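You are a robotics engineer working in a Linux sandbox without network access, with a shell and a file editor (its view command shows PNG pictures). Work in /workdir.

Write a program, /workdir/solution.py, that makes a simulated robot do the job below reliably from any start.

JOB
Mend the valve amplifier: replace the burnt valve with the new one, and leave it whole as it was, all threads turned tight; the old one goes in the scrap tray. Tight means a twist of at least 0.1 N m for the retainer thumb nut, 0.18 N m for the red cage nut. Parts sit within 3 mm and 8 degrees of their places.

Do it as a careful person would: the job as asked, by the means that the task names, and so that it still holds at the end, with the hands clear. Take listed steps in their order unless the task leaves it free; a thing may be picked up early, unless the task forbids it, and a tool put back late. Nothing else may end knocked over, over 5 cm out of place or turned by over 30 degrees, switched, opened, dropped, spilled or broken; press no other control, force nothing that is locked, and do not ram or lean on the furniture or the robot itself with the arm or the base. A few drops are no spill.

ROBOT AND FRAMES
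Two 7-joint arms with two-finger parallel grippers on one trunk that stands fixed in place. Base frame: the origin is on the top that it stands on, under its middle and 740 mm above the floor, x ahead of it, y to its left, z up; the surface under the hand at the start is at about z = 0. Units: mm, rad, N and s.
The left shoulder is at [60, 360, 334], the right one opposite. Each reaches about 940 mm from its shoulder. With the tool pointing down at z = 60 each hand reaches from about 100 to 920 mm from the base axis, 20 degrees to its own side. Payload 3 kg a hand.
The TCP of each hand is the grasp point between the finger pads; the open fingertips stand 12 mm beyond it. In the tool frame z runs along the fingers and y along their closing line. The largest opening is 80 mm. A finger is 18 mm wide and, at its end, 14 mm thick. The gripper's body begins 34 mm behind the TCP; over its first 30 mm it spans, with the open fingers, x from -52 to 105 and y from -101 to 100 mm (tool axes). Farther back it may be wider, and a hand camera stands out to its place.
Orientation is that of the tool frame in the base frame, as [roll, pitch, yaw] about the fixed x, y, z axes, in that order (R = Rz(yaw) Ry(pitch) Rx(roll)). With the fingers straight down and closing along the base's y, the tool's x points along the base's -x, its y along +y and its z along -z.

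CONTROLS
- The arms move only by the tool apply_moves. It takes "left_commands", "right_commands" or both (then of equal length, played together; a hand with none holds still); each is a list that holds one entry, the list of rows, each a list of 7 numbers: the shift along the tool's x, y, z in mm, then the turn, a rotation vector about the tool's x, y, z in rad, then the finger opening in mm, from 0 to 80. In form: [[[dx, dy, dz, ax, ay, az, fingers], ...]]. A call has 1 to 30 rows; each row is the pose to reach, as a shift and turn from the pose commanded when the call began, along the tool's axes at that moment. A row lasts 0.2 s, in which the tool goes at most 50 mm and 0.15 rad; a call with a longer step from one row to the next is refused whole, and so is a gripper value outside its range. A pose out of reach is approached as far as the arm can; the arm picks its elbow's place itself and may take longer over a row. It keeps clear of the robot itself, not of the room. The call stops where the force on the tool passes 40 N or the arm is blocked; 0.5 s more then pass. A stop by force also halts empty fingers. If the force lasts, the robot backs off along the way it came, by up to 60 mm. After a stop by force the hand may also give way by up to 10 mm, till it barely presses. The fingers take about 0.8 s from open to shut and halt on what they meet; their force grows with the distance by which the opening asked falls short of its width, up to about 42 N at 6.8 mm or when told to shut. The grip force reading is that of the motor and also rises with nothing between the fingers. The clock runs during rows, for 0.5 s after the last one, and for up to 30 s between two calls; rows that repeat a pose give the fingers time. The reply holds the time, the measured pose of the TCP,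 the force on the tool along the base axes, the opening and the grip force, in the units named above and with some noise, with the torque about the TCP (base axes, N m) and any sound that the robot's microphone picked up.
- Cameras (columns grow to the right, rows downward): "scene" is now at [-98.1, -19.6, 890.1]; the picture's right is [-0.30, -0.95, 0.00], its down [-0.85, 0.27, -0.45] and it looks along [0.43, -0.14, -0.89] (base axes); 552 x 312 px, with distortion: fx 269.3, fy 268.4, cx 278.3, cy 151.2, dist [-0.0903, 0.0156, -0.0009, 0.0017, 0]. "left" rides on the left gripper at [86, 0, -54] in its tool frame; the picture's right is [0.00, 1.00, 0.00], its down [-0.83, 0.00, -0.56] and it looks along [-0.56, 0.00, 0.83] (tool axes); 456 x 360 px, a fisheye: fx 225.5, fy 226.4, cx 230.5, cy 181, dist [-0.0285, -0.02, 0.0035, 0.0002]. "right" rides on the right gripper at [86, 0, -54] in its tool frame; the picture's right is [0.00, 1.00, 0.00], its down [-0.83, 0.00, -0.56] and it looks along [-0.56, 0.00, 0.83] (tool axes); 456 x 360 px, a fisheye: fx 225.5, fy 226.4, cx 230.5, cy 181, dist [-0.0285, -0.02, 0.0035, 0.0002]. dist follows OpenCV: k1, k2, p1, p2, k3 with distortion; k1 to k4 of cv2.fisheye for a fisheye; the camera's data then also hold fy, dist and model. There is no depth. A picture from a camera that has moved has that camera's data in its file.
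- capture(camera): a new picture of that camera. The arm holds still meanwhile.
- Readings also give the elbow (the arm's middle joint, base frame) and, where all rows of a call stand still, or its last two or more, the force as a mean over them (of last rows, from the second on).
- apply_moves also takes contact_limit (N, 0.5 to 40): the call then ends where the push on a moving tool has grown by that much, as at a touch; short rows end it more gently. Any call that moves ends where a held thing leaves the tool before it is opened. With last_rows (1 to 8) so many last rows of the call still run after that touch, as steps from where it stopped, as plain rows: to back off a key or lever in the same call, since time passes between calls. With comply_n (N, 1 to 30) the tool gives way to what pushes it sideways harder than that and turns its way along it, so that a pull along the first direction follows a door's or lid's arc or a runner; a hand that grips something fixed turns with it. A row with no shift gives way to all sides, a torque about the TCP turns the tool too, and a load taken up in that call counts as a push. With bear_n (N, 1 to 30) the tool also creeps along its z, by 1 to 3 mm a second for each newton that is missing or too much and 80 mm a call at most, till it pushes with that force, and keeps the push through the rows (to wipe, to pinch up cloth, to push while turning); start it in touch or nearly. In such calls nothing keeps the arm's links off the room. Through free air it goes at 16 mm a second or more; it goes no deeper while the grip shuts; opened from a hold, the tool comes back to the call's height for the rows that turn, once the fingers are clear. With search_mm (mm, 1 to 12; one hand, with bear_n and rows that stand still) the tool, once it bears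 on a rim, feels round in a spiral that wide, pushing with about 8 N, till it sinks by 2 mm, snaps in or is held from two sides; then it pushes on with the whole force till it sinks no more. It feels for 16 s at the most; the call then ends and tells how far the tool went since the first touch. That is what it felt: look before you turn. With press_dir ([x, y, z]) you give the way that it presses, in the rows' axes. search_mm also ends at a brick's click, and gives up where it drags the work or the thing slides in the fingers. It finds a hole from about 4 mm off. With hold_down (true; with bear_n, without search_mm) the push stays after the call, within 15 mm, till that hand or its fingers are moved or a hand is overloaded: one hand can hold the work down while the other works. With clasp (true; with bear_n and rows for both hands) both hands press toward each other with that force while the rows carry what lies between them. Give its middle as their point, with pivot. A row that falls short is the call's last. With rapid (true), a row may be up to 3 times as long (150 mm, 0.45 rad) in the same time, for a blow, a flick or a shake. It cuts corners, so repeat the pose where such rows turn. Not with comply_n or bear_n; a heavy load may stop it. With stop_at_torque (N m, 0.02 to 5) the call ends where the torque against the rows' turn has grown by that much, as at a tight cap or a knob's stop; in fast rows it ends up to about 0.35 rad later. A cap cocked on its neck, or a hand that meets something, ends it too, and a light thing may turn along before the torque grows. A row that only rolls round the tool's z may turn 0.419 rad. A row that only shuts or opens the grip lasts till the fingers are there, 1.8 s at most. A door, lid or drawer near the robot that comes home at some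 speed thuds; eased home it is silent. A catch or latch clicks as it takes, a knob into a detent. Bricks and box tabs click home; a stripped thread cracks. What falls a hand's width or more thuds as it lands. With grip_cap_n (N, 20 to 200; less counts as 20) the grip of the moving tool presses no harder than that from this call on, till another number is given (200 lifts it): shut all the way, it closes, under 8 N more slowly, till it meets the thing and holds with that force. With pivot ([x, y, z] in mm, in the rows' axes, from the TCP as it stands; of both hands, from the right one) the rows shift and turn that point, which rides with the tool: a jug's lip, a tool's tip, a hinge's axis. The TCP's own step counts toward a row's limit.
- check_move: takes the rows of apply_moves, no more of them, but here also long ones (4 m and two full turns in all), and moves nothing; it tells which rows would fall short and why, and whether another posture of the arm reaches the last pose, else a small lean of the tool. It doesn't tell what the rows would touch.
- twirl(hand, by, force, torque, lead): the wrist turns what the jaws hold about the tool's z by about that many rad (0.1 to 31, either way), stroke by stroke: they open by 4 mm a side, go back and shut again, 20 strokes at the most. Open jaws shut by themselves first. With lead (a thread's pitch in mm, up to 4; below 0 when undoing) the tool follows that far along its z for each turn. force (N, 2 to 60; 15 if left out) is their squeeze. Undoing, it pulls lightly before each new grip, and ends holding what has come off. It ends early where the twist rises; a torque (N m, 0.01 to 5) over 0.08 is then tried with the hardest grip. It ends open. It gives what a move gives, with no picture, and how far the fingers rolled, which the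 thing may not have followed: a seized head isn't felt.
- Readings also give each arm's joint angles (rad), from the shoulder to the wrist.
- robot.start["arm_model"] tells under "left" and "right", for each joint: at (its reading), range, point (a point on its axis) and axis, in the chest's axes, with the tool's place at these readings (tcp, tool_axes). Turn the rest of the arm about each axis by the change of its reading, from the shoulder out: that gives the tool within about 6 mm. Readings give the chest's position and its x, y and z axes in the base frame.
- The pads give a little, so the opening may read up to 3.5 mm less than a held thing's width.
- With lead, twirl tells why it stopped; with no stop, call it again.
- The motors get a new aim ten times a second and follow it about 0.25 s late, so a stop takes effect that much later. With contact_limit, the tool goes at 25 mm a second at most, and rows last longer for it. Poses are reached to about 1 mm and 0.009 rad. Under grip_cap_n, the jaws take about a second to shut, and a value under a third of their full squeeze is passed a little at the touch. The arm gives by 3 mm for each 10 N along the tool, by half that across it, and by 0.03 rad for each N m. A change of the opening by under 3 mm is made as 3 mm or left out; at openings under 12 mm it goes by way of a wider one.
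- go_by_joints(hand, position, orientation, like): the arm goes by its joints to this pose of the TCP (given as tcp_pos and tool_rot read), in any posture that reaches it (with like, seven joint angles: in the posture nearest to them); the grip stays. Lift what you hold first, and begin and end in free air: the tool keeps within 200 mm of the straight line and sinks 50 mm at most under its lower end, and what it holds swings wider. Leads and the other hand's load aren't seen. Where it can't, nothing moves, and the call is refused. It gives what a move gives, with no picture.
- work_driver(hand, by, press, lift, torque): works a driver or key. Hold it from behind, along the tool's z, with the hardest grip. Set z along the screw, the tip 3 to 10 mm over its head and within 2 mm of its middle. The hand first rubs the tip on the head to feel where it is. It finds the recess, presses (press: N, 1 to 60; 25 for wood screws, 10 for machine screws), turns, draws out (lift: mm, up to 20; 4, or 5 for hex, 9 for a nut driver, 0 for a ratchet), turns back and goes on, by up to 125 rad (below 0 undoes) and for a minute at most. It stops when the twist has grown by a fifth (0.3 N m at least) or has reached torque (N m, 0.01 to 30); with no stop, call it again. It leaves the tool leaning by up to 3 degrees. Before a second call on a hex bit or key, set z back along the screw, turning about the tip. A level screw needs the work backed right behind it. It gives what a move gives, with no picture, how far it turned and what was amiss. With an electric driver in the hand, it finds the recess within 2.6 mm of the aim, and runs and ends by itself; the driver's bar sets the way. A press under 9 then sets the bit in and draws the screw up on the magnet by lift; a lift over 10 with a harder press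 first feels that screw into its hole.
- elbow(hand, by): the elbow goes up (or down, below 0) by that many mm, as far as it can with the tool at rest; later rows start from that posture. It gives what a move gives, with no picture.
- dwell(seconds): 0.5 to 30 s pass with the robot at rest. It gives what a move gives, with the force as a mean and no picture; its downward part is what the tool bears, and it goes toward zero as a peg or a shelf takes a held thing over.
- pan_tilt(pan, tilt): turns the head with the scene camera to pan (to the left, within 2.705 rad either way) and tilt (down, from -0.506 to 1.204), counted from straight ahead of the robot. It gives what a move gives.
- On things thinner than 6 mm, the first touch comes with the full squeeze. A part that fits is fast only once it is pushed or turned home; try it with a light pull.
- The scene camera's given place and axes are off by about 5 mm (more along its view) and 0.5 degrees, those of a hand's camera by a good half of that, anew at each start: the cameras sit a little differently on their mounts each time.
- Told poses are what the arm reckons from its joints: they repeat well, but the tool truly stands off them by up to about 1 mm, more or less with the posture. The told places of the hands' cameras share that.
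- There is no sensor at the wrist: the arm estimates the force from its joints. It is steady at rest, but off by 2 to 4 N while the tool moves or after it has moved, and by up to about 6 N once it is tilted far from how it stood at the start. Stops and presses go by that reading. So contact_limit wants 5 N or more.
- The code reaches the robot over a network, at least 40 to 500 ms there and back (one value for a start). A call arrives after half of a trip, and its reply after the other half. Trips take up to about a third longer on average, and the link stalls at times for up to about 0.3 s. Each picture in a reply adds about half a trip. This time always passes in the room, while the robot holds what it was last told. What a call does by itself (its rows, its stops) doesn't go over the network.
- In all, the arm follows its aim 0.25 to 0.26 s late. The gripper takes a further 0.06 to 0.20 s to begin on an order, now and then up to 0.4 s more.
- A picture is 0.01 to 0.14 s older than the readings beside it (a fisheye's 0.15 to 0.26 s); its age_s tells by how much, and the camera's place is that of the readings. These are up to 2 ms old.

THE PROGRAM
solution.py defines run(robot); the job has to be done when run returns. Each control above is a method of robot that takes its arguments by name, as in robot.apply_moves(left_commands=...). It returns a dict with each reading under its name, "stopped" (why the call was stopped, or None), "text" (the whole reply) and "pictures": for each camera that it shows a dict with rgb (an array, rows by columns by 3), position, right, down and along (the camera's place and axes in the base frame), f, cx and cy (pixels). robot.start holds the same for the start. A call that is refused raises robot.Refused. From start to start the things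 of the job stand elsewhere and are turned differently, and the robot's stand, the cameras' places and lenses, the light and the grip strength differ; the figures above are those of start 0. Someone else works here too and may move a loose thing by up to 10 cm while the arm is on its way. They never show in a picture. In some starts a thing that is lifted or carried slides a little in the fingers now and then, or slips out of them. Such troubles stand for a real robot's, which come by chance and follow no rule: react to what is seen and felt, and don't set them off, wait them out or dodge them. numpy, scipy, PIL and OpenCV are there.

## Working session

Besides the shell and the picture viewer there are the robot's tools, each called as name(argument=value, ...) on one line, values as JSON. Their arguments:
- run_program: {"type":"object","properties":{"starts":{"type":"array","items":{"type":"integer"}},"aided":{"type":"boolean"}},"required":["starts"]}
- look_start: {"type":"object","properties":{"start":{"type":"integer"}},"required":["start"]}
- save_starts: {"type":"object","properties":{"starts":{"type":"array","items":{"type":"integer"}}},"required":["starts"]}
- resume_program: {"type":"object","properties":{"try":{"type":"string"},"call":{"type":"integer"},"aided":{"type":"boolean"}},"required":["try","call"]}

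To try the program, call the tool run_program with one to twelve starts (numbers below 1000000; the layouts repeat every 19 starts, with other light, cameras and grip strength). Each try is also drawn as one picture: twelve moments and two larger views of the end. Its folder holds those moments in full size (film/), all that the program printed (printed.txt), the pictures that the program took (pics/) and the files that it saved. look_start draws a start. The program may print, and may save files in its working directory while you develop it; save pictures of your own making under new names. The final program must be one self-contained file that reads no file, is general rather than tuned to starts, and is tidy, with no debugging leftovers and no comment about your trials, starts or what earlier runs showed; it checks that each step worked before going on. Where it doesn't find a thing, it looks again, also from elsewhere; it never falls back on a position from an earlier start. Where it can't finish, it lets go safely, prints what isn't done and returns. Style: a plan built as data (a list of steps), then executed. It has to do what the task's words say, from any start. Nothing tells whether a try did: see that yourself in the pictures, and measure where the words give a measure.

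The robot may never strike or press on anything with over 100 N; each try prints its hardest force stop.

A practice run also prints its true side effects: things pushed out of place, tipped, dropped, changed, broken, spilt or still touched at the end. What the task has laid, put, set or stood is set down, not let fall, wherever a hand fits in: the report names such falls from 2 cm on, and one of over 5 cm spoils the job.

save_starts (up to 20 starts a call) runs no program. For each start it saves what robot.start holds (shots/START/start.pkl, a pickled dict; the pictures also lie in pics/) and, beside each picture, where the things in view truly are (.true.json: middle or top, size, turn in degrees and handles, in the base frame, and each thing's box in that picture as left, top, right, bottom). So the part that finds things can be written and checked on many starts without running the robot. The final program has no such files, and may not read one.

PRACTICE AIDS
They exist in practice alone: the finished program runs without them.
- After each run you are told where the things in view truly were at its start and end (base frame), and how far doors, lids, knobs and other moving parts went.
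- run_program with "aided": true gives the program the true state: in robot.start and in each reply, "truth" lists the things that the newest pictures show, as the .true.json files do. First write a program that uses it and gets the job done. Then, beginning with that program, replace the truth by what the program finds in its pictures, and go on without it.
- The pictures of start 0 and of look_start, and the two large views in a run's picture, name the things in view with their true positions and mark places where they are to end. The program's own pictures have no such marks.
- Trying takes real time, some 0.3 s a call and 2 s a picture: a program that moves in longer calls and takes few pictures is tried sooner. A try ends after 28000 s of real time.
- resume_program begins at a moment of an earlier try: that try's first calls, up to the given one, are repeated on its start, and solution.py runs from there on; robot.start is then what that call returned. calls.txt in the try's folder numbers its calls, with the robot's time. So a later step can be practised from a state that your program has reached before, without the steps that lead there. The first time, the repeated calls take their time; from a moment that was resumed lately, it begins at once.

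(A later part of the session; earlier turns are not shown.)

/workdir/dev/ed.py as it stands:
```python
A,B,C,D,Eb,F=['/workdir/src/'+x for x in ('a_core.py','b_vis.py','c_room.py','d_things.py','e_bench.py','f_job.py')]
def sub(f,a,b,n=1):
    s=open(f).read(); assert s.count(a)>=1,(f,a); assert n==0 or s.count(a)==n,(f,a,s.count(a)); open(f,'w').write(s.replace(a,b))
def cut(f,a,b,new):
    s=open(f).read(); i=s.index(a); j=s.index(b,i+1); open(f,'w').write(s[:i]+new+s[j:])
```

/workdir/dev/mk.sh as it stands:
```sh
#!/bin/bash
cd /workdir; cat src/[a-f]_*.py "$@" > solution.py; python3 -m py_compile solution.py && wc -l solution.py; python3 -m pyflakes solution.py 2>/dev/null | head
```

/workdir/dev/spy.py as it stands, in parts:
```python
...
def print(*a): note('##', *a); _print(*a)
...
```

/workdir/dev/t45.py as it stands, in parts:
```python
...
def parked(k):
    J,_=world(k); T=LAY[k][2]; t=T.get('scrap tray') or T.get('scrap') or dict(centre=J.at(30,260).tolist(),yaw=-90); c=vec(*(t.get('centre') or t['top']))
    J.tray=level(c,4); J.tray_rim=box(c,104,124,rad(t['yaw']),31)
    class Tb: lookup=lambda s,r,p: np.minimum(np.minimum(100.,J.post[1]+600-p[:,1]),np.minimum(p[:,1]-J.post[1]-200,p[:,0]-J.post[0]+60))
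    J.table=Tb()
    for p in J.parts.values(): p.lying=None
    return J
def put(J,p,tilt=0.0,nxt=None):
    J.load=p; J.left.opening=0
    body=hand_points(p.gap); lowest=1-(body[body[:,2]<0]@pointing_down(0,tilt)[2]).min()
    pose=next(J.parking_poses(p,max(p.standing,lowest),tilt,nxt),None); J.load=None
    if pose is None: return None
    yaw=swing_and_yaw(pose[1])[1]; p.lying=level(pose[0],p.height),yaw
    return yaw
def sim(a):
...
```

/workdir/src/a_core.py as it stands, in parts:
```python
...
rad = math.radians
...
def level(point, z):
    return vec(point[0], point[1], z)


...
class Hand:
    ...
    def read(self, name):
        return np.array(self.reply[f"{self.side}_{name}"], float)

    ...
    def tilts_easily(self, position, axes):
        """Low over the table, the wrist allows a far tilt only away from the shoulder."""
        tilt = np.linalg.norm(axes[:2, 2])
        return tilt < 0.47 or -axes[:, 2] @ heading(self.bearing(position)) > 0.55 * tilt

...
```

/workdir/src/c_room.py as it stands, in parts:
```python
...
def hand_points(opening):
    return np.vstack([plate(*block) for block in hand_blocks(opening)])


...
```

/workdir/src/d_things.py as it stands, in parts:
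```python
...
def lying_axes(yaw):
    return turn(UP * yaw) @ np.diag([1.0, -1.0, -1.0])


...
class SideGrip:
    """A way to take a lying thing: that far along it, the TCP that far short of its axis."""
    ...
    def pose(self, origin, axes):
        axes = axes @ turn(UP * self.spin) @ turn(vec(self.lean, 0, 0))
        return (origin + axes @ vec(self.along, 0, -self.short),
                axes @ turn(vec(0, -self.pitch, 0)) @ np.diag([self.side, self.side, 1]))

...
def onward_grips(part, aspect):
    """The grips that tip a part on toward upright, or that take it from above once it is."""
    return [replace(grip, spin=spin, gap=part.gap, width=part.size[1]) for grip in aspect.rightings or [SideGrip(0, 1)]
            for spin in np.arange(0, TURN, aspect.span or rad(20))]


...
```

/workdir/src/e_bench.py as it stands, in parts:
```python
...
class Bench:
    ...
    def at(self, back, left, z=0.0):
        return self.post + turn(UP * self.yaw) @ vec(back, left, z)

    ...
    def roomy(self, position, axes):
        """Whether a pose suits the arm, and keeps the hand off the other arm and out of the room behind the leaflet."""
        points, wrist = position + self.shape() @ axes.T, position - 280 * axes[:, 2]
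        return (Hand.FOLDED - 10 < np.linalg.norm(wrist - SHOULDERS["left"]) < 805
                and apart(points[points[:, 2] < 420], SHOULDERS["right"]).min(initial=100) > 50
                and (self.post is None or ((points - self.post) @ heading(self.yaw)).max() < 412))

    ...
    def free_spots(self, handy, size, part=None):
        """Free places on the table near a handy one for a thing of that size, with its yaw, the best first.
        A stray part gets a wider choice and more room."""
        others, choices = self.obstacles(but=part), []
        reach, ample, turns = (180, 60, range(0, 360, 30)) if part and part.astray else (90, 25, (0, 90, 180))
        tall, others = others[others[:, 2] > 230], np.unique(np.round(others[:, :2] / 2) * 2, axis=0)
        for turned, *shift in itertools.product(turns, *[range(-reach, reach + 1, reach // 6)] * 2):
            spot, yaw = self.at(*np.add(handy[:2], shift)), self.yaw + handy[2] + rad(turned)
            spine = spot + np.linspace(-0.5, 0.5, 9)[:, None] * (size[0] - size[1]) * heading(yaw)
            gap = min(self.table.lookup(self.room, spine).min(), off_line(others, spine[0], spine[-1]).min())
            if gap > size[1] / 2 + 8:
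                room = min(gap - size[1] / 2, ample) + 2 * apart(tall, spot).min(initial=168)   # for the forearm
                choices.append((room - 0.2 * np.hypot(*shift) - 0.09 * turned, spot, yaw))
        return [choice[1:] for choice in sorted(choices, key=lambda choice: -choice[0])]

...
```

```bash
cd /workdir; cat src/d_things.py
```

```text
# ---------------------------------------------------------------- the things of the job

# The amplifier's frame: under the post, x toward its back, y to its left.
CHASSIS = np.vstack([solid(*block) for block in (
    ((-43, 130), (-126, 121), 52), ((-57, -43), (-6, 16), 44), ((-57, -43), (49, 71), 44),      # box, knobs
    ((-4, 4), (-4, 4), 174), ((-4, 4), (-38, -30), 152), ((-4, 4), (-100, -92), 152),           # post, studs
    ((-12, 12), (28, 90), 110), ((66, 124), (-88, -27), 104), ((66, 126), (27, 103), 112))])    # cans, coils
FITTED = {"cage": solid((-28, 28), (-113, 113), 162), "retainer": solid((-18, 18), (-106, -24), 138),
          "burnt valve": solid((-14, 14), (-79, -51), 138), "new valve": solid((-14, 14), (-79, -51), 138)}
SOCKET, SOCKET_GRIP = -65.0, 122.0

# A valve, along its axis from the tips of its pins.
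VALVE_MIDDLE, BASE_GRIP, TOP_GRIP = 42.5, 22.0, 69.0
GLASS, BASE, RIB = 28.0, 31.5, 16.2


@dataclass
class Aspect:
    """One of the ways in which a loose thing can lie, as it looks from above."""

    outline: np.ndarray
    height: float           # of the outline over the ground
    middle: float           # the height at which the fingers take it
    span: float             # the yaws up to this one look different
    rightings: tuple = ()   # unless it is upright: the grips that tip it on toward that
    handicap: float = 0.0   # the lead that it needs over another aspect


@dataclass
class Sighting:
    score: float
    position: np.ndarray
    yaw: float
    aspect: Aspect

    @property
    def ground(self):
        return self.position[2] - self.aspect.height


@dataclass(eq=False)
class Part:
    """A piece that comes off the amplifier and goes back. Heights are those of the TCP that holds it."""

    name: str
    seat: float             # its place, to the left of the post
    seated: float           # the height there
    standing: float         # the height when it stands on the table
    top: float              # its top, counted from the TCP
    size: tuple             # its length and the width that the fingers take
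    gap: float              # the opening that passes it
    parking: tuple          # a handy place on the table, in the amplifier's frame, and the hand's yaw there
    aspects: list           # upright first
    least_score: float

    def __post_init__(self):
        self.lying = None   # (its top, the yaw of a hand that takes it) while it is off the amplifier
        self.astray = False     # whether it may be anywhere and lie in any way

    @property
    def fitted(self):
        return not self.lying

    @property
    def height(self):
        return self.standing + self.top

    @property
    def underside(self):
        return plate(-self.size[0] / 2, self.size[0] / 2, 0, self.size[1] / 2, self.standing)

    def cues(self, chart):
        return {}

    def body(self, top, yaw):
        length, width = vec(*self.size) / 2
        return solid((-length, length), (-width, width), top[2]) @ turn(UP * yaw).T + level(top, 0)


class Cover(Part):
    grip_places = (0, 20, -20)

    def sightings(self, view, around, reach, yaw, doubt):
        yaws = yaw + np.linspace(-doubt, doubt, 1 + 2 * math.ceil(doubt / rad(2)))
        score, position, yaw = match_outline([view], self.aspects[0].outline, around, reach, yaws, 0.6)
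        return [(position, yaw)] if score > self.least_score else []

    def hand_yaws(self, yaw):
        return [yaw, yaw + math.pi]


@dataclass(eq=False)
class Nut(Part):
    radius: float
    tint: object            # a function that tells how much a colour is like the nut's
    colour: np.ndarray
    pitch: float
    tight: float            # the twist that is asked for
    lowest: float = 0.0     # the height that keeps the turning fingers off what lies below
    sweep: tuple = None     # the hand's yaws that keep them off the post

    THREAD, COLLAR = 6 * TURN, 4.2
    grip_places = (0,)

    def __post_init__(self):
        super().__post_init__()
        self.undone = 0.0   # how far it has been turned out

    @property
    def on_thread(self):
        return self.seated + self.pitch * np.clip(self.undone, 0, self.THREAD + math.pi) / TURN

    def spots(self, chart):
        """How much of the nut's colour each place has, and how much more than its surroundings."""
        tint = self.tint(chart.rgb)
        core = blur(tint, 0.5 * self.radius / chart.cell)
        return core, core - blur(tint, 1.5 * self.radius / chart.cell)

    def cues(self, chart):
        core, spots = self.spots(chart)
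        return {0: np.clip(np.minimum(2 * spots, core), 0, 0.25) + np.clip(4 * (core - 0.06), -0.25, 0)}

    def sightings(self, view, around, reach, yaw=0.0, doubt=None):
        chart = Chart(view, around, reach + 2 * self.radius, 0.6 if reach < 40 else 1.2)
        (core, spots), found = self.spots(chart), []
        for guess in peaks(chart, spots, self.radius, 5):
            if apart(guess, around) < reach + self.radius and chart.lookup(core, guess[None])[0] > 0.15:
                side_in_view = self.height * level(guess - view.eye, 0) / (view.eye - guess)[2]
                middle, sound = fit_disc(view, guess + 0.4 * side_in_view, self.radius, self.colour)
                if sound > 0.6:
                    found.append((middle, yaw))
        return sorted(found, key=lambda sighting: apart(sighting[0], around))

    def shows_collar(self, view, rim):
        """Whether a slanted view shows the dark bore above the rim, as it is when the nut lies upside down."""
        patch = placed(circle(0.8), 0, 0, 0)[0]
        shades = view.sample(rim + patch + UP * vec(0, self.COLLAR)[:, None, None]).mean((1, 2)) + 20
        return shades[1] < 0.75 * shades[0]

    def hand_yaws(self, yaw):
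        return [yaw + rad(angle) for angle in (0, 30, -30, 60, -60, 90, -90, 180)]


@dataclass(eq=False)
class Valve:
    name: str
    fitted: bool
    lying: tuple = None     # (its middle, the heading from pins to top) once it is known to lie somewhere

    size, height, least_score = (85, 32), 15.0, 0.7
    aspects = [Aspect(np.vstack([lengthwise(-29, -8, 16, 16), lengthwise(-4, 28, 14.5), lengthwise(-41, -33, 2, 5, 8),
                                 crosswise(14, -30, -4, 28), circle(14.5, 28, span=1.5)]), height, height, TURN)]

    def cues(self, chart):
        """Glinting pins, a dark base with a thin red rib, and a darkish glass."""
        grey, red = np.log(chart.rgb.mean(-1) + 20), redness(blur(chart.rgb, 0.8 / chart.cell))
        glint, round_about = np.maximum(grey - chart.blur(grey, 3), 0), chart.blur(grey, 35)
        rib = cv2.dilate(red - np.maximum(chart.blur(red, 6), 0), disc(19 / chart.cell))
        return {-35: 2 * np.minimum(chart.blur(glint, 4), 0.06),
                -18: 0.5 * np.clip(round_about - chart.blur(grey, 5), -0.3, 0.3) + 1.2 * np.clip(rib - 0.03, 0, 0.12),
                20: 0.6 * np.clip(round_about - chart.blur(grey, 10), -0.3, 0.15)}

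    def frame(self):
        """The tips of its pins as it lies, and its axes: along it, across it and down."""
        middle, angle = self.lying
        axes = lying_axes(angle) @ turn(vec(0, -0.04, 0))
        return middle - VALVE_MIDDLE * axes[:, 0], axes


def lying_axes(yaw):
    return turn(UP * yaw) @ np.diag([1.0, -1.0, -1.0])


@dataclass
class SideGrip:
    """A way to take a lying thing: that far along it, the TCP that far short of its axis."""

    along: float
    side: int               # 1: the camera toward the thing's top
    pitch: float = 0.0      # the fingers slant toward its foot
    lean: float = 0.0       # the hand leans round its axis
    short: float = 0.0
    gap: float = 36.0       # the opening on the way in
    width: float = GLASS    # of what is then between the fingers
    spin: float = 0.0       # a round thing can be taken from any side
    tip: float = 0.0        # how far the hand is to raise the thing's top before it sets it down

    def pose(self, origin, axes):
        axes = axes @ turn(UP * self.spin) @ turn(vec(self.lean, 0, 0))
        return (origin + axes @ vec(self.along, 0, -self.short),
                axes @ turn(vec(0, -self.pitch, 0)) @ np.diag([self.side, self.side, 1]))

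    @property
    def bite(self):
        """The share of a round thing's width that lies between the ends of the fingers."""
        above_axis = self.short - TIP * math.cos(self.pitch) - 9 * abs(math.sin(self.pitch))
        return math.sqrt(1 - min(1, max(0, 2 * above_axis / self.width)) ** 2)


def fitting(grips, frame, ground, obstacles, least_gap):
    """Those of the grips that leave the hand room, raised off the ground as needed, the handiest first."""
    obstacles, rated = obstacles[obstacles[:, 2] > ground + 4], []
    obstacles = obstacles[apart(obstacles, frame[0]) < 320]
    for grip in grips:
        position, axes = grip.pose(*frame)
        most, lowest = max(10.5, grip.short), position[2] + (hand_points(grip.gap) @ axes[2]).min()
        grip.short += max(0, ground + 2.2 - lowest) / math.cos(grip.lean)
        if grip.short <= most:
            gap = clearance(*grip.pose(*frame), grip.gap, obstacles)
            awkward = 6 * abs(grip.lean) + 3 * abs(grip.pitch) + 0.02 * abs(grip.along - grips[0].along)
            if gap >= least_gap:
                rated.append((min(gap, 8) - awkward - 0.3 * grip.short, grip))
    return [grip for _, grip in sorted(rated, key=lambda pair: -pair[0])]


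def valve_grips(valve, obstacles, places, shorts, least_gap):
    grips = [SideGrip(along, side, rad(pitch), rad(lean), short, *((36, GLASS) if along > VALVE_MIDDLE else (40, BASE)))
             for along, side, pitch, lean, short in itertools.product(
                 places, (1, -1), (0, 15, -15, 30), (0, 8, -8, 15, -15, 22, -22, 30, -30), shorts)]
    return fitting(grips, valve.frame(), valve.lying[0][2] - valve.height, obstacles, least_gap)


def onward_grips(part, aspect):
    """The grips that tip a part on toward upright, or that take it from above once it is."""
    return [replace(grip, spin=spin, gap=part.gap, width=part.size[1]) for grip in aspect.rightings or [SideGrip(0, 1)]
            for spin in np.arange(0, TURN, aspect.span or rad(20))]


def plain_grips(part, aspect):
    """The grips that only move a part. A nut that has fallen over can also be taken by its ends."""
    spins, leans = ((0, 12, -12), (0, 10, -10, 20, -20)) if aspect.span else (range(0, 180, 15), (0,))
    grips = [SideGrip(along, side, rad(pitch), rad(lean), 0, part.gap, part.size[1], rad(spin))
             for along, spin, side, pitch, lean in itertools.product(
                 part.grip_places, spins, (-1, 1), (0, 25, -25, 12, -12, 38, -38, 50, -50), leans)]
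    return grips + [replace(grip, spin=grip.spin + rad(90), width=part.height) for grip in grips if aspect.span == TURN]


def ways_out(valve, obstacles):
    """Shifts along the table that bring a hemmed-in valve toward the open, the best first."""
    pins, axes = valve.frame()
    obstacles = obstacles[(obstacles[:, 2] > pins[2] - 11) & (apart(obstacles, pins) < 320)]
    low, rated = obstacles[obstacles[:, 2] < pins[2] + 15], []

    def valve_gap(shift):
        return off_line(low, pins + shift + 14 * axes[:, 0], pins + shift + 71 * axes[:, 0]).min(initial=50)

    for angle, distance in itertools.product(np.arange(0, TURN, rad(22.5)), (15, 28, 45, 70)):
        shift = distance * heading(valve.lying[1] + angle)
        gaps = [valve_gap(stage) for stage in np.linspace(0, shift, 6)]
        if min(gaps) > min(gaps[0], 20) - 1:
            room = max(clearance(*SideGrip(along, side, 0, rad(lean), 2).pose(pins + shift, axes), 36, obstacles)
                       for along, side, lean in itertools.product((52, 63), (1, -1), (0, 10, -10)))
            rated.append((min(room, 10) + 0.5 * min(gaps[1], 22) + 0.1 * min(gaps[-1], 35) - 0.04 * distance, shift))
    return [shift for _, shift in sorted(rated, key=lambda pair: -pair[0])]


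def drags(valve, obstacles):
    """Pinches high up on a valve, each with a shift that the hand has room to draw it by, the best first."""
    pins, axes = valve.frame()
    pinches = valve_grips(valve, obstacles, (23, 50, 64), (0, 10, 14, 17, 19.5, 22.5, 24), 1.5)
    pinches = sorted((pinch for pinch in pinches if pinch.bite > 0.8), key=lambda pinch: -min(pinch.bite, 0.92))
    obstacles = obstacles[(obstacles[:, 2] > pins[2] - 11) & (apart(obstacles, pins) < 320)]
    for shift, pinch in itertools.product(ways_out(valve, obstacles), pinches):
        if all(clearance(*pinch.pose(pins + stage, axes), pinch.gap, obstacles) > 1
               for stage in np.linspace(shift, shift / 5, 5)):
            yield pinch, shift


NUT_RIGHTINGS = SideGrip(0, 1, rad(25), tip=rad(75)), SideGrip(0, -1, rad(50), tip=rad(75))


def nut_aspects(radius, head, collar, bore=None):
    """A knurled head on a short collar: on end, on its side, and leaning on the rims of both."""
    rings, neck = (radius, bore, bore) if bore else (radius,), -head / 2 - Nut.COLLAR
    flank = np.vstack([lengthwise(-head / 2, head / 2, radius, radius), lengthwise(neck, -head / 2 - 1, collar),
                       crosswise(radius - 1, head / 2), crosswise(collar - 1, neck),
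                       [row for row in crosswise(radius - 1, -head / 2) if abs(row[1]) > collar]])
    lean = math.atan2(Nut.COLLAR, radius - collar)
    sin, cos = math.sin(lean), math.cos(lean)
    slanted = np.vstack([circle(radius, -head / 2 * sin, math.pi / 2, math.pi, cos),
                         *(circle(ring, head / 2 * sin, squash=cos) for ring in rings)])
    straightenings = [SideGrip(0, side, rad(pitch), tip=lean) for side, pitch in ((1, 0), (1, 20), (-1, 20), (-1, 38))]
    return [Aspect(np.vstack([circle(ring) for ring in rings]), head / 2 - neck, -neck, 0),
            Aspect(flank, radius, radius, TURN, NUT_RIGHTINGS),
            Aspect(slanted, collar * sin + (head / 2 - neck) * cos, collar * sin - neck * cos, TURN, straightenings)]


def make_parts():
    thumb_nut = dict(seated=153.5, standing=18.0, top=-4.5, size=(18, 17), gap=28, least_score=0.45,
                     aspects=nut_aspects(9.1, 9.3, 4.5, 2.2), radius=9.1, tint=brassiness,
                     colour=vec(0.5, 0.5, -1), pitch=0.8, tight=0.1, lowest=157.7)
    cage = np.vstack([lengthwise(-110, 110, 27), slots(range(26, 99, 9)), *[crosswise(25, -112, 112)] * 2,
                      *[circle(3.3), slots((17, 107), rad(90))] * 3])
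    retainer = np.vstack([lengthwise(-33, 33, 18), crosswise(10, -41, 41), circle(11.6), circle(3, -31), circle(3, 31)])
    on_its_lugs = Aspect(retainer, 10, 8, math.pi, (SideGrip(22, -1, rad(50), tip=rad(100)),), 0.06)
    parts = [
        Cover("cage", 0, 145.0, 93.0, 16.0, (224, 54), 72, (235, 555, 0), [Aspect(cage, 109, 93, math.pi)], 0.22),
        Cover("retainer", SOCKET, 148.3, 14.3, -11.3, (82, 36), 48, (205, 385, rad(-90)),
              [Aspect(retainer, 3, 8, math.pi), on_its_lugs], 0.42),
        Nut("red cage nut", 0, 175.5, 14.8, 2.5, (28, 26.5), 38, (130, 475, rad(-90)),
            nut_aspects(13.45, 13.1, 7), 0.5, radius=13.45, tint=redness, colour=vec(1, -0.5, -0.5),
            pitch=1.0, tight=0.18),
        Nut("outer thumb nut", -96, parking=(143, 385, rad(-90)), **thumb_nut),
        Nut("inner thumb nut", -34, parking=(267, 385, rad(-90)), sweep=(rad(-146), rad(-34)), **thumb_nut)]
    return {part.name: part for part in parts}


def brassiness(rgb):
    return yellowness(rgb) - 0.3


def red_spots(view):
    """Places in a wide picture that look like the red nut on top of the dark cage."""
    chart = Chart(view, vec(420, 0, 175), 480, 3.0)
    red, grey = redness(chart.rgb), np.log(chart.rgb.mean(-1) + 20)
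    spots = blur(red, 2.5) - blur(np.maximum(red, 0), 8) - 0.15 * (chart.blur(grey, 30) - chart.blur(grey, 150))
    return peaks(chart, np.where(chart.seen & (blur(red, 2) > 0.05), spots, -1).astype(np.float32), 40, 3)


def calibrate(pictures, nut, guess):
    """How the camera truly sits on the hand, and where the nut is, from several views of the nut."""
    mount, top = np.zeros(6), guess
    for _ in range(2):
        sighted = []
        for picture in pictures:
            view = View(picture, mount)
            for middle, _ in nut.sightings(view, top, 20)[:1]:
                mm_per_pixel = np.linalg.norm(middle - view.eye) / picture["f"]
                sighted.append((picture, view.project(middle), mm_per_pixel))
        if len(sighted) < 4:
            raise Trouble("the red nut is not seen well enough")

        def misfit(x):
            misses = [(View(picture, x[:6]).project(level(x[6:], top[2])) - pixel) * scale
                      for picture, pixel, scale in sighted]
            return np.concatenate([x[:3] / 2.5, x[3:6] / 0.006, np.ravel(misses) / 0.15])

        fit = least_squares(misfit, [*mount, *top[:2]], x_scale=[1, 1, 1, 0.003, 0.003, 0.003, 1, 1],
                            loss="soft_l1", f_scale=2.5)
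        mount, top = fit.x[:6], level(fit.x[6:], top[2])
    if np.median(np.abs(fit.fun[6:])) > 3:
        raise Trouble("the views of the red nut disagree")
    return mount, top


def find_tray(view, around, reach):
    """The middle of the yellow tray and the points of its rim."""
    chart = Chart(view, level(around, 30), reach + 90, 2.0)
    for points in blobs(chart, chart.seen & (yellowness(blur(chart.rgb, 1)) > 0.38)):
        middle, sides, _ = box = cv2.minAreaRect(points[:, :2].astype(np.float32))
        if 100 < min(sides) < 135 and 120 < max(sides) < 155 and len(points) * 4 > 0.6 * np.prod(sides):
            corners = cv2.boxPoints(box)
            rim = np.linspace(corners, np.roll(corners, 1, 0), 18).reshape(-1, 2)
            return level(middle, 4), columns(np.column_stack([rim, np.zeros(len(rim))]), 31)
    return None


def find_loose(thing, views, around, reach, grounds, shunned):
    """The best sighting of a thing that lies in any way on any of the grounds, and not below a shunned point."""
    def cues(charts):
        chart, each = charts[0], [thing.cues(chart) for chart in charts]
        bonuses = {along: np.median([layers[along] for layers in each], axis=0) for along in each[0]}
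        taken = np.zeros(chart.seen.shape, np.uint8)
        above = shunned[shunned[:, 2] > chart.middle[2] + 12]
        for x, y in np.round((above - chart.middle)[:, :2] / chart.cell + chart.half).astype(int):
            cv2.circle(taken, (int(x), int(y)), math.ceil(7 / chart.cell), 1, -1)
        bonuses[0] = bonuses.get(0, 0) - np.median([~chart.seen for chart in charts], axis=0) - taken
        return bonuses

    found = []
    for aspect, ground in itertools.product(thing.aspects, grounds):
        size = extent(aspect.outline)
        cell = max(0.4, min(0.7, size / 30)) if reach < 40 else max(1.2, size / 40)
        yaws = np.linspace(0, aspect.span, max(1, round(aspect.span * size / cell / 3)), endpoint=False)
        found.append(Sighting(*match_outline(views, aspect.outline, level(around, ground + aspect.height),
                                             reach, yaws, cell, cues), aspect))
    return max(found, key=lambda seen: seen.score - seen.aspect.handicap)


def find_mark(view, foot):
    """The heading of the red rib on an upright valve's base, if it is in view. The base's sides tell its middle."""
    facing, heights = angle_of(view.eye - foot), UP * np.arange(17, 31)[:, None, None]
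    across, steps, shifts = heading(facing + rad(90)), np.linspace(-20, 20, 161), np.linspace(-3.5, 3.5, 71)
    shade = np.log(view.sample(foot + steps[:, None] * across + heights)[..., 1:].mean(-1) + 20)
    slope = np.abs(np.gradient(np.median(shade, axis=0)))
    sides = sum(np.sqrt(np.interp(shifts + side, steps, slope) + 0.002) for side in (16, -16))
    foot = foot + across * middle_of_peak(shifts, sides, 0.85)
    sines = np.linspace(-0.98, 0.98, 60)
    ring = RIB * np.array([heading(facing + angle) for angle in np.arcsin(sines)])
    red = np.median(redness(view.sample(foot + ring + heights)), axis=0)
    return facing + math.asin(middle_of_peak(sines, red, 0.6)) if red.max() > 0.14 else None


def against_mat(chart):
    """How much brighter and how much warmer than the mat each cell of a chart is."""
    logs = np.log(blur(chart.rgb, 0.7) + 15)
    bright, warm = logs.mean(-1), logs[..., 0] - logs[..., 2]
    mat = chart.seen & (warm < np.percentile(warm[chart.seen], 45))
    return bright - np.median(bright[mat]), warm - np.median(warm[mat])


def wooden_things(view, around):
    """Points on the blocks and boards that lie round a place. Things may stand on a board."""
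    chart = Chart(view, level(around, 20), 170, 1.5)
    _, warm = against_mat(chart)
    wood = cv2.morphologyEx((chart.seen & (warm > 0.2)).astype(np.uint8), cv2.MORPH_OPEN, np.ones((7, 7), np.uint8))
    rim = (wood > cv2.erode(wood, np.ones((3, 3), np.uint8))) & (np.indices(wood.shape).sum(0) % 2 == 0)
    sparse = (np.indices(wood.shape) % 6 == 0).all(0)
    boards = np.zeros_like(wood)
    for contour in cv2.findContours(wood, cv2.RETR_EXTERNAL, cv2.CHAIN_APPROX_SIMPLE)[0]:
        if max(cv2.minAreaRect(contour)[1]) * chart.cell > 130:
            cv2.fillConvexPoly(boards, cv2.convexHull(contour), 1)
    laden = cv2.erode(boards, disc(12)) > 0
    return np.vstack([columns(chart.points[rim | (wood > 0) & sparse], 21), columns(chart.points[laden & sparse], 49)])


def pale_things(view, around):
    """Places on the table where something pale stands, such as a leaflet."""
    chart = Chart(view, level(around, 0), 330, 3.0)
    bright, warm = against_mat(chart)
    pale = (chart.seen & (bright + 2 * np.minimum(warm, 0.08) > 0.42) & (warm < 0.3)).astype(np.uint8)
    pale = cv2.morphologyEx(pale, cv2.MORPH_OPEN, np.ones((3, 3), np.uint8))
    return chart.points[(pale > 0) & (np.indices(pale.shape) % 4 == 0).all(0)]


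def free_room(view, around):
    """A chart of the table, and on it the distance to the nearest place that is not bare mat, lit or shaded."""
    chart = Chart(view, level(around, 0), 260, 2.5)
    bright, warm = against_mat(chart)
    plain = chart.seen & (-1.1 < bright) & (bright < 0.45) & (np.abs(warm) < 0.2)
    return chart, cv2.distanceTransform(plain.astype(np.uint8), cv2.DIST_L2, 3) * chart.cell
```

```bash
cd /workdir; cat dev/t45.py; echo ------; cat dev/t49.py; echo ------; cat dev/x7.py; echo -----; cat dev/x7a.py; echo ----; cat dev/spy.py
```

```text
src=open('dev/t30.py').read(); exec(src[:src.index('def sim(')])
def parked(k):
    J,_=world(k); T=LAY[k][2]; t=T.get('scrap tray') or T.get('scrap') or dict(centre=J.at(30,260).tolist(),yaw=-90); c=vec(*(t.get('centre') or t['top']))
    J.tray=level(c,4); J.tray_rim=box(c,104,124,rad(t['yaw']),31)
    class Tb: lookup=lambda s,r,p: np.minimum(np.minimum(100.,J.post[1]+600-p[:,1]),np.minimum(p[:,1]-J.post[1]-200,p[:,0]-J.post[0]+60))
    J.table=Tb()
    for p in J.parts.values(): p.lying=None
    return J
def put(J,p,tilt=0.0,nxt=None):
    J.load=p; J.left.opening=0
    body=hand_points(p.gap); lowest=1-(body[body[:,2]<0]@pointing_down(0,tilt)[2]).min()
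    pose=next(J.parking_poses(p,max(p.standing,lowest),tilt,nxt),None); J.load=None
    if pose is None: return None
    yaw=swing_and_yaw(pose[1])[1]; p.lying=level(pose[0],p.height),yaw
    return yaw
def sim(a):
    k,seed=a; rng=random.Random(seed); J=parked(k)
    J.way_to=lambda pos,ax: [1] if J.roomy(pos,ax) else None
    for n in ('red cage nut','cage','outer thumb nut','inner thumb nut','retainer'): put(J,J.parts[n])
    name=rng.choice(['outer thumb nut','inner thumb nut','retainer','red cage nut']); p=J.parts[name]
    if name=='red cage nut':
        for o in J.parts.values():
            if o is not p: o.lying=None
    mode=sys.argv[2]
    for _ in range(100):
        pos=p.lying[0]+rng.uniform(*((50,100) if mode=='moved' else (0,60)))*heading(rng.uniform(0,TURN)); yaw=p.lying[1]+(rng.uniform(-.5,.5) if mode=='moved' else rng.uniform(-3,3))
        sp=pos+np.linspace(-.5,.5,9)[:,None]*(p.size[0]-p.size[1])*heading(yaw)
        if off_line(J.obstacles(but=p)[J.obstacles(but=p)[:,2]<20],sp[0],sp[-1]).min()>p.size[1]/2+12 and apart(J.parts['cage'].lying[0] if J.parts['cage'].lying else pos+99,pos)>1 and apart(pos,J.tray)>70:
            c=J.parts['cage']
            if not c.lying or off_line(pos,c.lying[0]-100*heading(c.lying[1]),c.lying[0]+100*heading(c.lying[1]))>30: break
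    state='up' if mode=='moved' else rng.choice(['inv'] if name=='retainer' else ['inv','side','lean']); hist=[state]; p.astray=True; start=np.round(pos-J.post)[:2].tolist(),round(math.degrees(yaw))
    for r in range(8):
        asp={'up':p.aspects[0],'inv':p.aspects[1] if name=='retainer' else replace(p.aspects[0],rightings=NUT_RIGHTINGS),'side':p.aspects[1],'lean':p.aspects[-1]}[state]
        p.lying=level(pos,p.height),yaw
        if state=='up' and J.handiest_yaw(p) is not None: return 'ok',k,name,hist
        seen=Sighting(1,level(pos,asp.height),yaw,asp); got={}
        J.close_on=lambda *a,**kw:None; J.lift=lambda *a:None
        def approach(frame,grip): got['g']=grip
        def park(part,tilt,nxt): got['yaw']=put(J,part,tilt,nxt)
        J.approach,J.park=approach,park
        try: J.set_down_anew(p,seen)
        except Trouble: return 'noroom',k,name,hist,start
        if got['yaw'] is None: return 'nospot',k,name,hist,start
        g=got['g']; pos=p.lying[0]; yaw=got['yaw']+math.pi*(g.side==1)+g.spin*(not g.tip)
        if g.tip:
            state='side' if not asp.span else 'up'; pos=pos+(-30 if name=='retainer' else 8)*heading(yaw)
        hist.append(state)
    return 'loop',k,name,hist,start
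if __name__=='__main__':
    import collections
    with Pool(2) as P: out=P.map(sim,[(k,1000*k+i) for k in sorted(LAY) for i in range(int(sys.argv[1]))])
    print(collections.Counter((o[0],len(o[3])) for o in out))
    for o in out:
        if o[0]!='ok': print(o)
------
src=open("dev/t45.py").read(); exec(src[:src.index("\ndef sim(")])
ORDER=['retainer','outer thumb nut','inner thumb nut','cage','red cage nut']
def sim(a):
    k,spots=a; J=parked(k); J.way_to=lambda pos,ax: [1] if J.roomy(pos,ax) else None; out=[]
    for n,s in zip(ORDER,spots): J.parts[n].parking=(*s[:2],rad(s[2]))
    for n in ('red cage nut','cage','outer thumb nut','inner thumb nut','retainer'):
        if put(J,J.parts[n]) is None: return [(k,n,'nopark',0)]
    where={n:np.round(J.parts[n].lying[0]-J.post)[:2].astype(int).tolist() for n in ORDER}
    for n in ORDER:
        p=J.parts[n]; home,yaw=p.lying; obs=J.obstacles(but=p)
        for i,ang in enumerate(np.arange(0,TURN,TURN/12)):
            pos=home+(65,90)[(i+k)%2]*heading(ang); sp=pos+np.linspace(-.5,.5,9)[:,None]*(p.size[0]-p.size[1])*heading(yaw)
            if off_line(obs,sp[0],sp[-1]).min()<p.size[1]/2+22 or (sp-J.post)[:,1].max()+p.size[1]/2>600 or (sp-J.post)[:,0].max()+p.size[1]/2>410: continue
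            p.lying=pos,yaw; way=J.handiest_yaw(p); rel=np.round(pos-J.post)[:2].astype(int).tolist()
            if way is not None: out.append((k,n,'ok' if J.roomy(level(pos,p.standing),pointing_down(way)) else 'unroomy',rel)); continue
            asp=p.aspects[0]; seen=Sighting(1,level(pos,asp.height),yaw,asp); frame=level(pos,asp.middle),lying_axes(yaw)
            g=next(filter(J.reach_test(frame,rad(20)),part_grips(p,seen,frame,obs)),None)
            out.append((k,n,'anew' if g else 'FAIL',rel))
        p.lying=None
    return out+[(k,'where','',where)]
if __name__=='__main__':
    import collections
    for spots in eval(sys.argv[1]):
        with Pool(2) as P: out=sum(P.map(sim,[(k,spots) for k in sorted(LAY)]),[])
        print(spots)
        for n in ORDER: print('  ',n,dict(collections.Counter(o[2] for o in out if o[1]==n)),[(o[0],*o[3]) for o in out if o[1]==n and o[2]=='FAIL'][:12],'U',[(o[0],*o[3]) for o in out if o[1]==n and o[2]=='unroomy'][:8])
        if len(sys.argv)>2:
            for o in out:
                if o[1]=='where': print(o[0],list(o[3].values()))
------
import random
TN={'retainer':'valve retainer','outer thumb nut':'retainer thumb nut','inner thumb nut':'retainer thumb nut','red cage nut':'red cage nut','cage':'valve cage'}
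def truth_of(self,part):
    r=self.robot.capture(camera='left')
    others=[o.lying[0] for o in self.parts.values() if o is not part and o.lying and o.size==part.size]
    T=[t for t in r.get('truth') or [] if t['name']==TN[part.name] and all(apart(vec(*t['centre']),o)>6 for o in others)]
    return [(_r(t['centre']),t['tilt'],round(t['yaw'])) for t in T]
def let_fall(self,rows,part):
    hand=self.left
    for r in rows[-3:]: r[6]=part.size[1]+14
    hand.carried_width=None; hand.play(rows); hand.fingers(0)
    raise Trouble('TEST drop')
def tip_drop(self,name,tilt,height):
    part=self.parts[name]; hand=self.left
    self.locate(part)
    if part.name in _DONE: return
    self.take(part); _DONE.add(part.name)
    axes=pointing_down(hand.yaw,rad(tilt))
    hand.go(level(hand.aim,height),axes)
    let_fall(self,[[0,0,0,0,0,0,0.] for _ in range(3)],part)
def way_drop(self,name,share):
    part=self.parts[name]; hand=self.left
    self.locate(part)
    if part.name in _DONE: return
    self.take(part); _DONE.add(part.name)
    goal=self.at(0,part.seat,part.seated); axes=pointing_down(self.yaw-rad(90))
    route=self.routes(level(goal,max(goal[2]+22,self.floor()(goal,axes))),axes)[0]
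    n=max(1,int(share*(len(route)-3)))
    route=route[:n+3]
    if len(route)>30: hand.follow(route[:-20]); route=route[-20:]
    let_fall(self,[hand.row_to(*p) for p in route],part)
_DONE=set(); _DEAD=set()
def trial(self,kind,name,*args):
    if name in _DEAD or not self.parts[name].lying: return
    _DONE.clear(); n0=self.robot.n
    note('TRIAL',kind.__name__,name,args)
    _LIMIT[0]=n0+230
    try: ok=_attempt(self,kind,name,*args)
    except Enough:
        ok=False; _LIMIT[0]=1e9; self.free_hands()
    _LIMIT[0]=1e9
    part=self.parts[name]
    if ok and part.lying: self.overlook(part.lying[0],260)
    print('RESULT',kind.__name__,name,args,ok,'calls',n0,self.robot.n,'believed',part.lying and _r(part.lying[0]),'true',truth_of(self,part))
    if not ok: _DEAD.add(name)
def resume(self,path):
    restore(self,path); self.right.swing_to(*self.RIGHT_REST)
class Enough(Exception): pass
_LIMIT=[1e9]; _view=Bench.view
def _limited(self):
    if self.robot.n>_LIMIT[0]: raise Enough()
    return _view(self)
Bench.view=_limited
-----
def upset(self,name):
    part=self.parts[name]
    if name not in _DONE:
        _DONE.add(name); part.astray=True
        seen=self.seek(part,self.round_about(part),self.GROUNDS)
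        seen.aspect=part.aspects[1] if name=='retainer' else replace(seen.aspect,rightings=NUT_RIGHTINGS)
        try: self.set_down_anew(part,seen)
        except Trouble: pass
PLAN[:]=[('resume',resume,'/workdir/runs/031_start39/s0283.pkl'),
 ('t',upset,'inner thumb nut'),]
----


# ---- development only
_SEEN = set()
import re as _re, os as _os, pickle as _pickle, time as _time, sys as _sys, traceback as _tb
_run, _print, _JOB, _TRUTH = run, print, [None], {}
_LOG = open('log.txt', 'w', buffering=1)
def note(*a): _print(*a, file=_LOG)
def print(*a): note('##', *a); _print(*a)
def _where():
    f, names = _sys._getframe(2), []
    while f:
        n = f.f_code.co_name
        if f.f_code.co_filename == _run.__code__.co_filename and n not in ("_keep_state", "play", 'follow', 'run', 'attempt', 'view', 'picture', 'call', '<genexpr>', '<lambda>', 'go'): names.append(n)
        f = f.f_back
    return '.'.join(names[::-1])
def _tell(things):
    return [(t['name'].replace('retainer thumb ', '').replace('valve ', ''), [round(c, 1) for c in t['centre']], round(t['yaw']), t['tilt']) for t in things or [] if 'yaw' in t and 'centre' in t and t['name'] in ('valve cage', 'new valve', 'burnt valve', 'red cage nut', 'retainer thumb nut', 'valve retainer', 'valve holding block', 'valve amplifier', 'leaflet')]
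class Spy:
    def __init__(s, robot): s.r, s.start, s.Refused, s.n, s.t = robot, robot.start, robot.Refused, 0, 0
    def __getattr__(s, name):
        def call(**kw):
            w = _where(); s.n += 1
            try: r = getattr(s.r, name)(**kw)
            except s.Refused as e: note(s.n, w, name, 'REFUSED', e); raise
            if name == 'capture':
                pic = r['pictures'][kw['camera']]; J = _JOB[0]
                for t in r.get('truth') or []: _TRUTH[t['name']] = t
                _pickle.dump({'pic': pic, 'truth': r.get('truth'), 'mount': J.mount, 'where': w, 'post': J.post, 'yaw': J.yaw, 'tcp': J.left.pos, 'axes': J.left.axes}, open('c%04d.pkl' % s.n, 'wb'))
                note(s.n, w, 'PIC', kw['camera'], np.round(pic['position']).tolist()); note('      TRUE', _tell(r.get('truth')))
            elif name == 'check_move':
                if 'short' in r['text']: note(s.n, w, 'CHECK', r['text'][:160])
            else:
                h = 'right' if 'right_commands' in kw or kw.get('hand') == 'right' else 'left'
                ax = Rotation.from_euler('xyz', r[h + '_tool_rot']).as_matrix(); sw, yw = swing_and_yaw(ax)
                opt = {k: v for k, v in kw.items() if 'commands' not in k and k not in ('position', 'orientation', 'like', 'hand')}
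                note(s.n, 't%.0f' % r['t'], w, h[0].upper(), r[h + '_tcp_pos'], 'yaw %.0f tilt %.0f' % (math.degrees(yw), math.degrees(np.linalg.norm(sw))), 'F', r[h + '_force'], 'Tz', r[h + '_wrist_torque'][2], 'w', r[h + '_grip_width'], r[h + '_grasp_force'], 'q', [round(q, 1) for q in r[h + '_joint angles']], 'ez%.0f' % r[h + '_elbow'][2], opt or '', ('STOP ' + r['stopped'][:110]) if r['stopped'] else '', ('HEARD ' + str(r['heard'])) if r.get('heard') else '')
                extra = [l for l in r['text'].splitlines() if l.strip() and not _re.match(r'^(t|left_[a-z_ ]+|right_[a-z_ ]+|chest [a-z]+|head pan, tilt): ', l)]
                key = _re.sub(r'[-0-9.]+', '#', ' '.join(extra))[:120]
                if key not in _SEEN: _SEEN.add(key); note('      TEXT', ' | '.join(extra)[:400])
            return r
        return call
def _watch(owner, name, show):
    inner = getattr(owner, name) if owner else globals()[name]
    def outer(*a, **k):
        out = inner(*a, **k); note('   >', name, show(out, *a)); return out
    setattr(owner, name, outer) if owner else globals().__setitem__(name, outer)
_r = lambda v: None if v is None else np.round(v, 1).tolist()
_watch(None, 'calibrate', lambda o, *a: (_r(o[0][:3]), _r(np.degrees(o[0][3:]) * 10), _r(o[1])))
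_watch(None, 'find_loose', lambda o, t, v, ar, reach, *a: (t.name, reach, round(o.score, 2), _r(o.position), round(math.degrees(o.yaw)), 'aspect', [a is o.aspect for a in t.aspects].index(True), 'ground', _r(o.ground)))
_watch(Cover, 'sightings', lambda o, s, *a: (s.name, [(_r(p), _r(math.degrees(y))) for p, y in o]))
_watch(Nut, 'sightings', lambda o, s, *a: (s.name, [_r(p) for p, _ in o]))
_watch(None, 'find_tray', lambda o, *a: o and _r(o[0]))
_watch(None, 'find_mark', lambda o, *a: None if o is None else round(math.degrees(o)))
_watch(Hand, 'twirl', lambda o, *a: o)
_watch(Job, 'approach', lambda _, s, f, o: (o.along, o.side, round(math.degrees(o.pitch)), round(math.degrees(o.lean)), round(o.short, 1), round(math.degrees(o.spin))))
_watch(Job, 'square_up', lambda o, s: (_r(s.post), _r(math.degrees(s.yaw))))
_watch(Nut, 'shows_collar', lambda o, *a: o)
_watch(Job, 'skew_in_socket', lambda o, *a: round(math.degrees(o), 1))
_attempt = Job.attempt
def _keep_state(self, step, *names):
    ok = _attempt(self, step, *names)
    state = {k: v for k, v in self.__dict__.items() if k in ('mount', 'post', 'yaw', 'tray', 'tray_rim', 'leaflets', 'room')}
    state['table'] = self.table and self.table.__dict__
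    state['things'] = {t.name: {k: v for k, v in t.__dict__.items() if k in ('lying', 'astray', 'undone', 'fitted')} for t in (*self.parts.values(), self.burnt, self.new)}
    _pickle.dump(state, open('s%04d.pkl' % self.robot.n, 'wb')); note('STEP', self.robot.n, step.__name__, *names, ok)
    return ok
Job.attempt = _keep_state
def restore(self, path):
    state = _pickle.load(open(path, 'rb')); things, table = state.pop('things'), state.pop('table')
    self.__dict__.update(state); self.table = Chart.__new__(Chart); self.table.__dict__.update(table)
    for t in (*self.parts.values(), self.burnt, self.new): t.__dict__.update(things[t.name])
    for h in (self.left, self.right): h.opening = min(80.0, float(h.read('grip_width')))
def run(robot):
    init = Job.__init__
    def keep(self, r): init(self, r); _JOB[0] = self
    Job.__init__ = keep
    if 'prepare' in globals(): prepare()
    t0 = _time.time()
    try: _run(Spy(robot))
    except Exception: note(_tb.format_exc()); _print('CRASH', _tb.format_exc()[-300:])
    note('real', round(_time.time() - t0))
```

```bash
cd /workdir; cat > /tmp/e.py <<'EOF'
exec(open('dev/ed.py').read())
sub(Eb,'''        reach, ample, turns = (180, 60, range(0, 360, 30)) if part and part.astray else (90, 25, (0, 90, 180))
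''','''        reach, ample, turns = 90, 25, (0, 90, 180)
        if part and part.astray:
            handy, reach, ample, turns = (120, 450, handy[2]), 180, 60, range(0, 360, 30)
''')
EOF
python3 /tmp/e.py; dev/mk.sh; time python3 dev/t45.py 6 fell 2>&1 | tail -50
```

```text
1874 solution.py
Counter({('ok', 2): 35, ('ok', 3): 24, ('ok', 4): 20, ('loop', 9): 20, ('ok', 5): 8, ('ok', 6): 4, ('noroom', 1): 2, ('ok', 7): 1})
('loop', 0, 'retainer', ['inv', 'inv', 'inv', 'inv', 'inv', 'inv', 'inv', 'inv', 'inv'], ([217.0, 342.0], 62))
('loop', 5, 'retainer', ['inv', 'inv', 'inv', 'inv', 'inv', 'inv', 'inv', 'inv', 'inv'], ([202.0, 347.0], -67))
('loop', 5, 'retainer', ['inv', 'inv', 'inv', 'inv', 'inv', 'inv', 'inv', 'inv', 'inv'], ([200.0, 369.0], -135))
('loop', 5, 'retainer', ['inv', 'inv', 'inv', 'inv', 'inv', 'inv', 'inv', 'inv', 'inv'], ([207.0, 388.0], -105))
('loop', 6, 'retainer', ['inv', 'inv', 'inv', 'inv', 'inv', 'inv', 'inv', 'inv', 'inv'], ([173.0, 340.0], -169))
('loop', 6, 'retainer', ['inv', 'inv', 'inv', 'inv', 'inv', 'inv', 'inv', 'inv', 'inv'], ([190.0, 432.0], -50))
('loop', 7, 'retainer', ['inv', 'inv', 'inv', 'inv', 'inv', 'inv', 'inv', 'inv', 'inv'], ([248.0, 414.0], 60))
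('loop', 9, 'retainer', ['inv', 'inv', 'inv', 'inv', 'inv', 'inv', 'inv', 'inv', 'inv'], ([225.0, 385.0], -76))
('loop', 9, 'retainer', ['inv', 'inv', 'inv', 'inv', 'inv', 'inv', 'inv', 'inv', 'inv'], ([178.0, 357.0], -132))
('loop', 9, 'retainer', ['inv', 'inv', 'inv', 'inv', 'inv', 'inv', 'inv', 'inv', 'inv'], ([204.0, 386.0], -241))
('loop', 10, 'retainer', ['inv', 'inv', 'inv', 'inv', 'inv', 'inv', 'inv', 'inv', 'inv'], ([184.0, 331.0], -19))
('loop', 10, 'retainer', ['inv', 'inv', 'inv', 'inv', 'inv', 'inv', 'inv', 'inv', 'inv'], ([208.0, 382.0], -117))
('loop', 11, 'inner thumb nut', ['inv', 'side', 'side', 'side', 'side', 'side', 'side', 'side', 'side'], ([216.0, 424.0], 186))
('loop', 11, 'retainer', ['inv', 'inv', 'inv', 'inv', 'inv', 'inv', 'inv', 'inv', 'inv'], ([187.0, 416.0], -70))
('loop', 12, 'retainer', ['inv', 'inv', 'inv', 'inv', 'inv', 'inv', 'inv', 'inv', 'inv'], ([185.0, 388.0], -85))
('loop', 12, 'retainer', ['inv', 'inv', 'inv', 'inv', 'inv', 'inv', 'inv', 'inv', 'inv'], ([198.0, 392.0], -229))
('loop', 14, 'inner thumb nut', ['inv', 'side', 'side', 'side', 'side', 'side', 'side', 'side', 'side'], ([285.0, 433.0], 48))
('loop', 15, 'retainer', ['inv', 'inv', 'inv', 'inv', 'inv', 'inv', 'inv', 'inv', 'inv'], ([190.0, 340.0], 32))
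('noroom', 16, 'retainer', ['inv'], ([216.0, 444.0], 27))
('noroom', 17, 'retainer', ['inv'], ([193.0, 446.0], 141))
('loop', 18, 'retainer', ['inv', 'inv', 'inv', 'inv', 'inv', 'inv', 'inv', 'inv', 'inv'], ([208.0, 430.0], -62))
('loop', 18, 'retainer', ['inv', 'inv', 'inv', 'inv', 'inv', 'inv', 'inv', 'inv', 'inv'], ([218.0, 428.0], 249))
real	4m15.735s
user	6m12.350s
sys	2m0.814s
```

```bash
cd /workdir; cat src/c_room.py; cat > dev/t51.py <<'EOF'
src=open("dev/t45.py").read(); exec(src[:src.index("\ndef sim(")])
J=parked(0); J.way_to=lambda pos,ax: [1] if J.roomy(pos,ax) else None
for n in ('red cage nut','cage','outer thumb nut','inner thumb nut','retainer'): put(J,J.parts[n])
p=J.parts['retainer']; asp=p.aspects[1]
print(J.post, J.yaw)
frame=level(J.at(40,420),asp.middle),lying_axes(0.0)
for g in onward_grips(p,asp):
    pos,ax=g.pose(*frame); print(g, pos[2]+(hand_points(g.gap)@ax[2]).min(), J.left.tilts_easily(pos,ax))
for pitch in (30,35,40,45,50,55):
  for side in (1,-1):
    g=SideGrip(22,side,rad(pitch),gap=48); pos,ax=g.pose(*frame); print(pitch,side,round(pos[2]+(hand_points(g.gap)@ax[2]).min(),1))
EOF
python3 dev/t51.py
```

```text
# ---------------------------------------------------------------- room for the hand

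def solid(x_range, y_range, top):
    """Points on the sides and the top of a block that stands on the table."""
    xs, ys = (np.linspace(*span, 2 + int((span[1] - span[0]) / 8)) for span in (x_range, y_range))
    points = np.stack(np.meshgrid(xs, ys, np.linspace(2, top, 2 + int(top / 12))), -1).reshape(-1, 3)
    return points[np.isin(points[:, 0], x_range) | np.isin(points[:, 1], y_range) | (points[:, 2] == top)]


def columns(points, top, lean=np.zeros(3)):
    """Points on upright or leaning lines that rise from the table at the given places."""
    heights = np.linspace(2, top, 2 + int(top / 15))
    return (points * vec(1, 1, 0) + heights[:, None, None] * (UP + lean)).reshape(-1, 3)


def hand_blocks(opening):
    """The hand in its own axes: x from, x to, |y| from, |y| to, and how far along z each part reaches."""
    half = opening / 2
    return np.array([(-10.5, 10.5, half, half + 14, TIP), (-10.5, 10.5, half, half + 20, -8),
                     (-12, 12, half, half + 26, -15), (-21, 21, 0, 102, -34), (-52, 0, 0, 22, -38),
                     (72, 115, 0, 16, -45), (0, 72, 0, 16, -58), (-50, 50, 0, 50, -105),
                     (-30, 30, 0, 92, -108), (-70, 70, 0, 70, -200), (-70, 70, 0, 70, -340)])


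def plate(x_from, x_to, y_from, y_to, z):
    """Points on a rectangle across the tool's z and on its mirror image."""
    xs, ys = (np.linspace(low, high, 2 + int((high - low) / 30)) for low, high in ((x_from, x_to), (y_from, y_to)))
    return np.array([(x, sign * y, z) for x in xs for y in ys for sign in (1, -1)])


def hand_points(opening):
    return np.vstack([plate(*block) for block in hand_blocks(opening)])


def clearance(position, axes, opening, obstacles):
    """The least gap between the obstacles' points and the hand on its way in along the fingers."""
    x, y, z = ((obstacles - position) @ axes).T
    y, blocks = np.abs(y), hand_blocks(opening)[:, :, None]
    gaps = np.stack([np.maximum(blocks[:, 0] - x, x - blocks[:, 1]),
                     np.maximum(blocks[:, 2] - y, y - blocks[:, 3]), z - blocks[:, 4]])
    return np.linalg.norm(np.maximum(gaps, 0), axis=0).min(initial=50.0)


class Terrain:
    """The heights of what stands on the table, on a grid of centimetres and widened by three of them."""

    def __init__(self, points):
        heights = np.full((240, 240), 30, np.float32)
        np.maximum.at(heights, self.cells(points), points[:, 2])
        self.heights = cv2.dilate(heights, disc(3))

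    @staticmethod
    def cells(points):
        return tuple(np.clip(np.round(points[:, :2] / 10).astype(int) + 120, 0, 239).T)

    def floor(self, shape, position, axes):
        """The least height of the TCP at which a shape that rides with the tool passes well above it all."""
        offsets = shape @ axes.T
        return (self.heights[self.cells(position + offsets)] - offsets[:, 2]).max() + 18
[304. -88.   0.] 0.0
SideGrip(along=22, side=-1, pitch=0.8726646259971648, lean=0.0, short=0.0, gap=48, width=36, spin=np.float64(0.0), tip=1.7453292519943295) -7.756917968987739 True
SideGrip(along=22, side=-1, pitch=0.8726646259971648, lean=0.0, short=0.0, gap=48, width=36, spin=np.float64(3.141592653589793), tip=1.7453292519943295) -7.756917968987739 False
30 1 -10.5
30 -1 -7.6
35 1 -21.1
35 -1 -7.9
40 1 -31.4
40 -1 -7.9
45 1 -41.5
45 -1 -7.9
50 1 -51.2
50 -1 -7.8
55 1 -60.4
55 -1 -12.8
```

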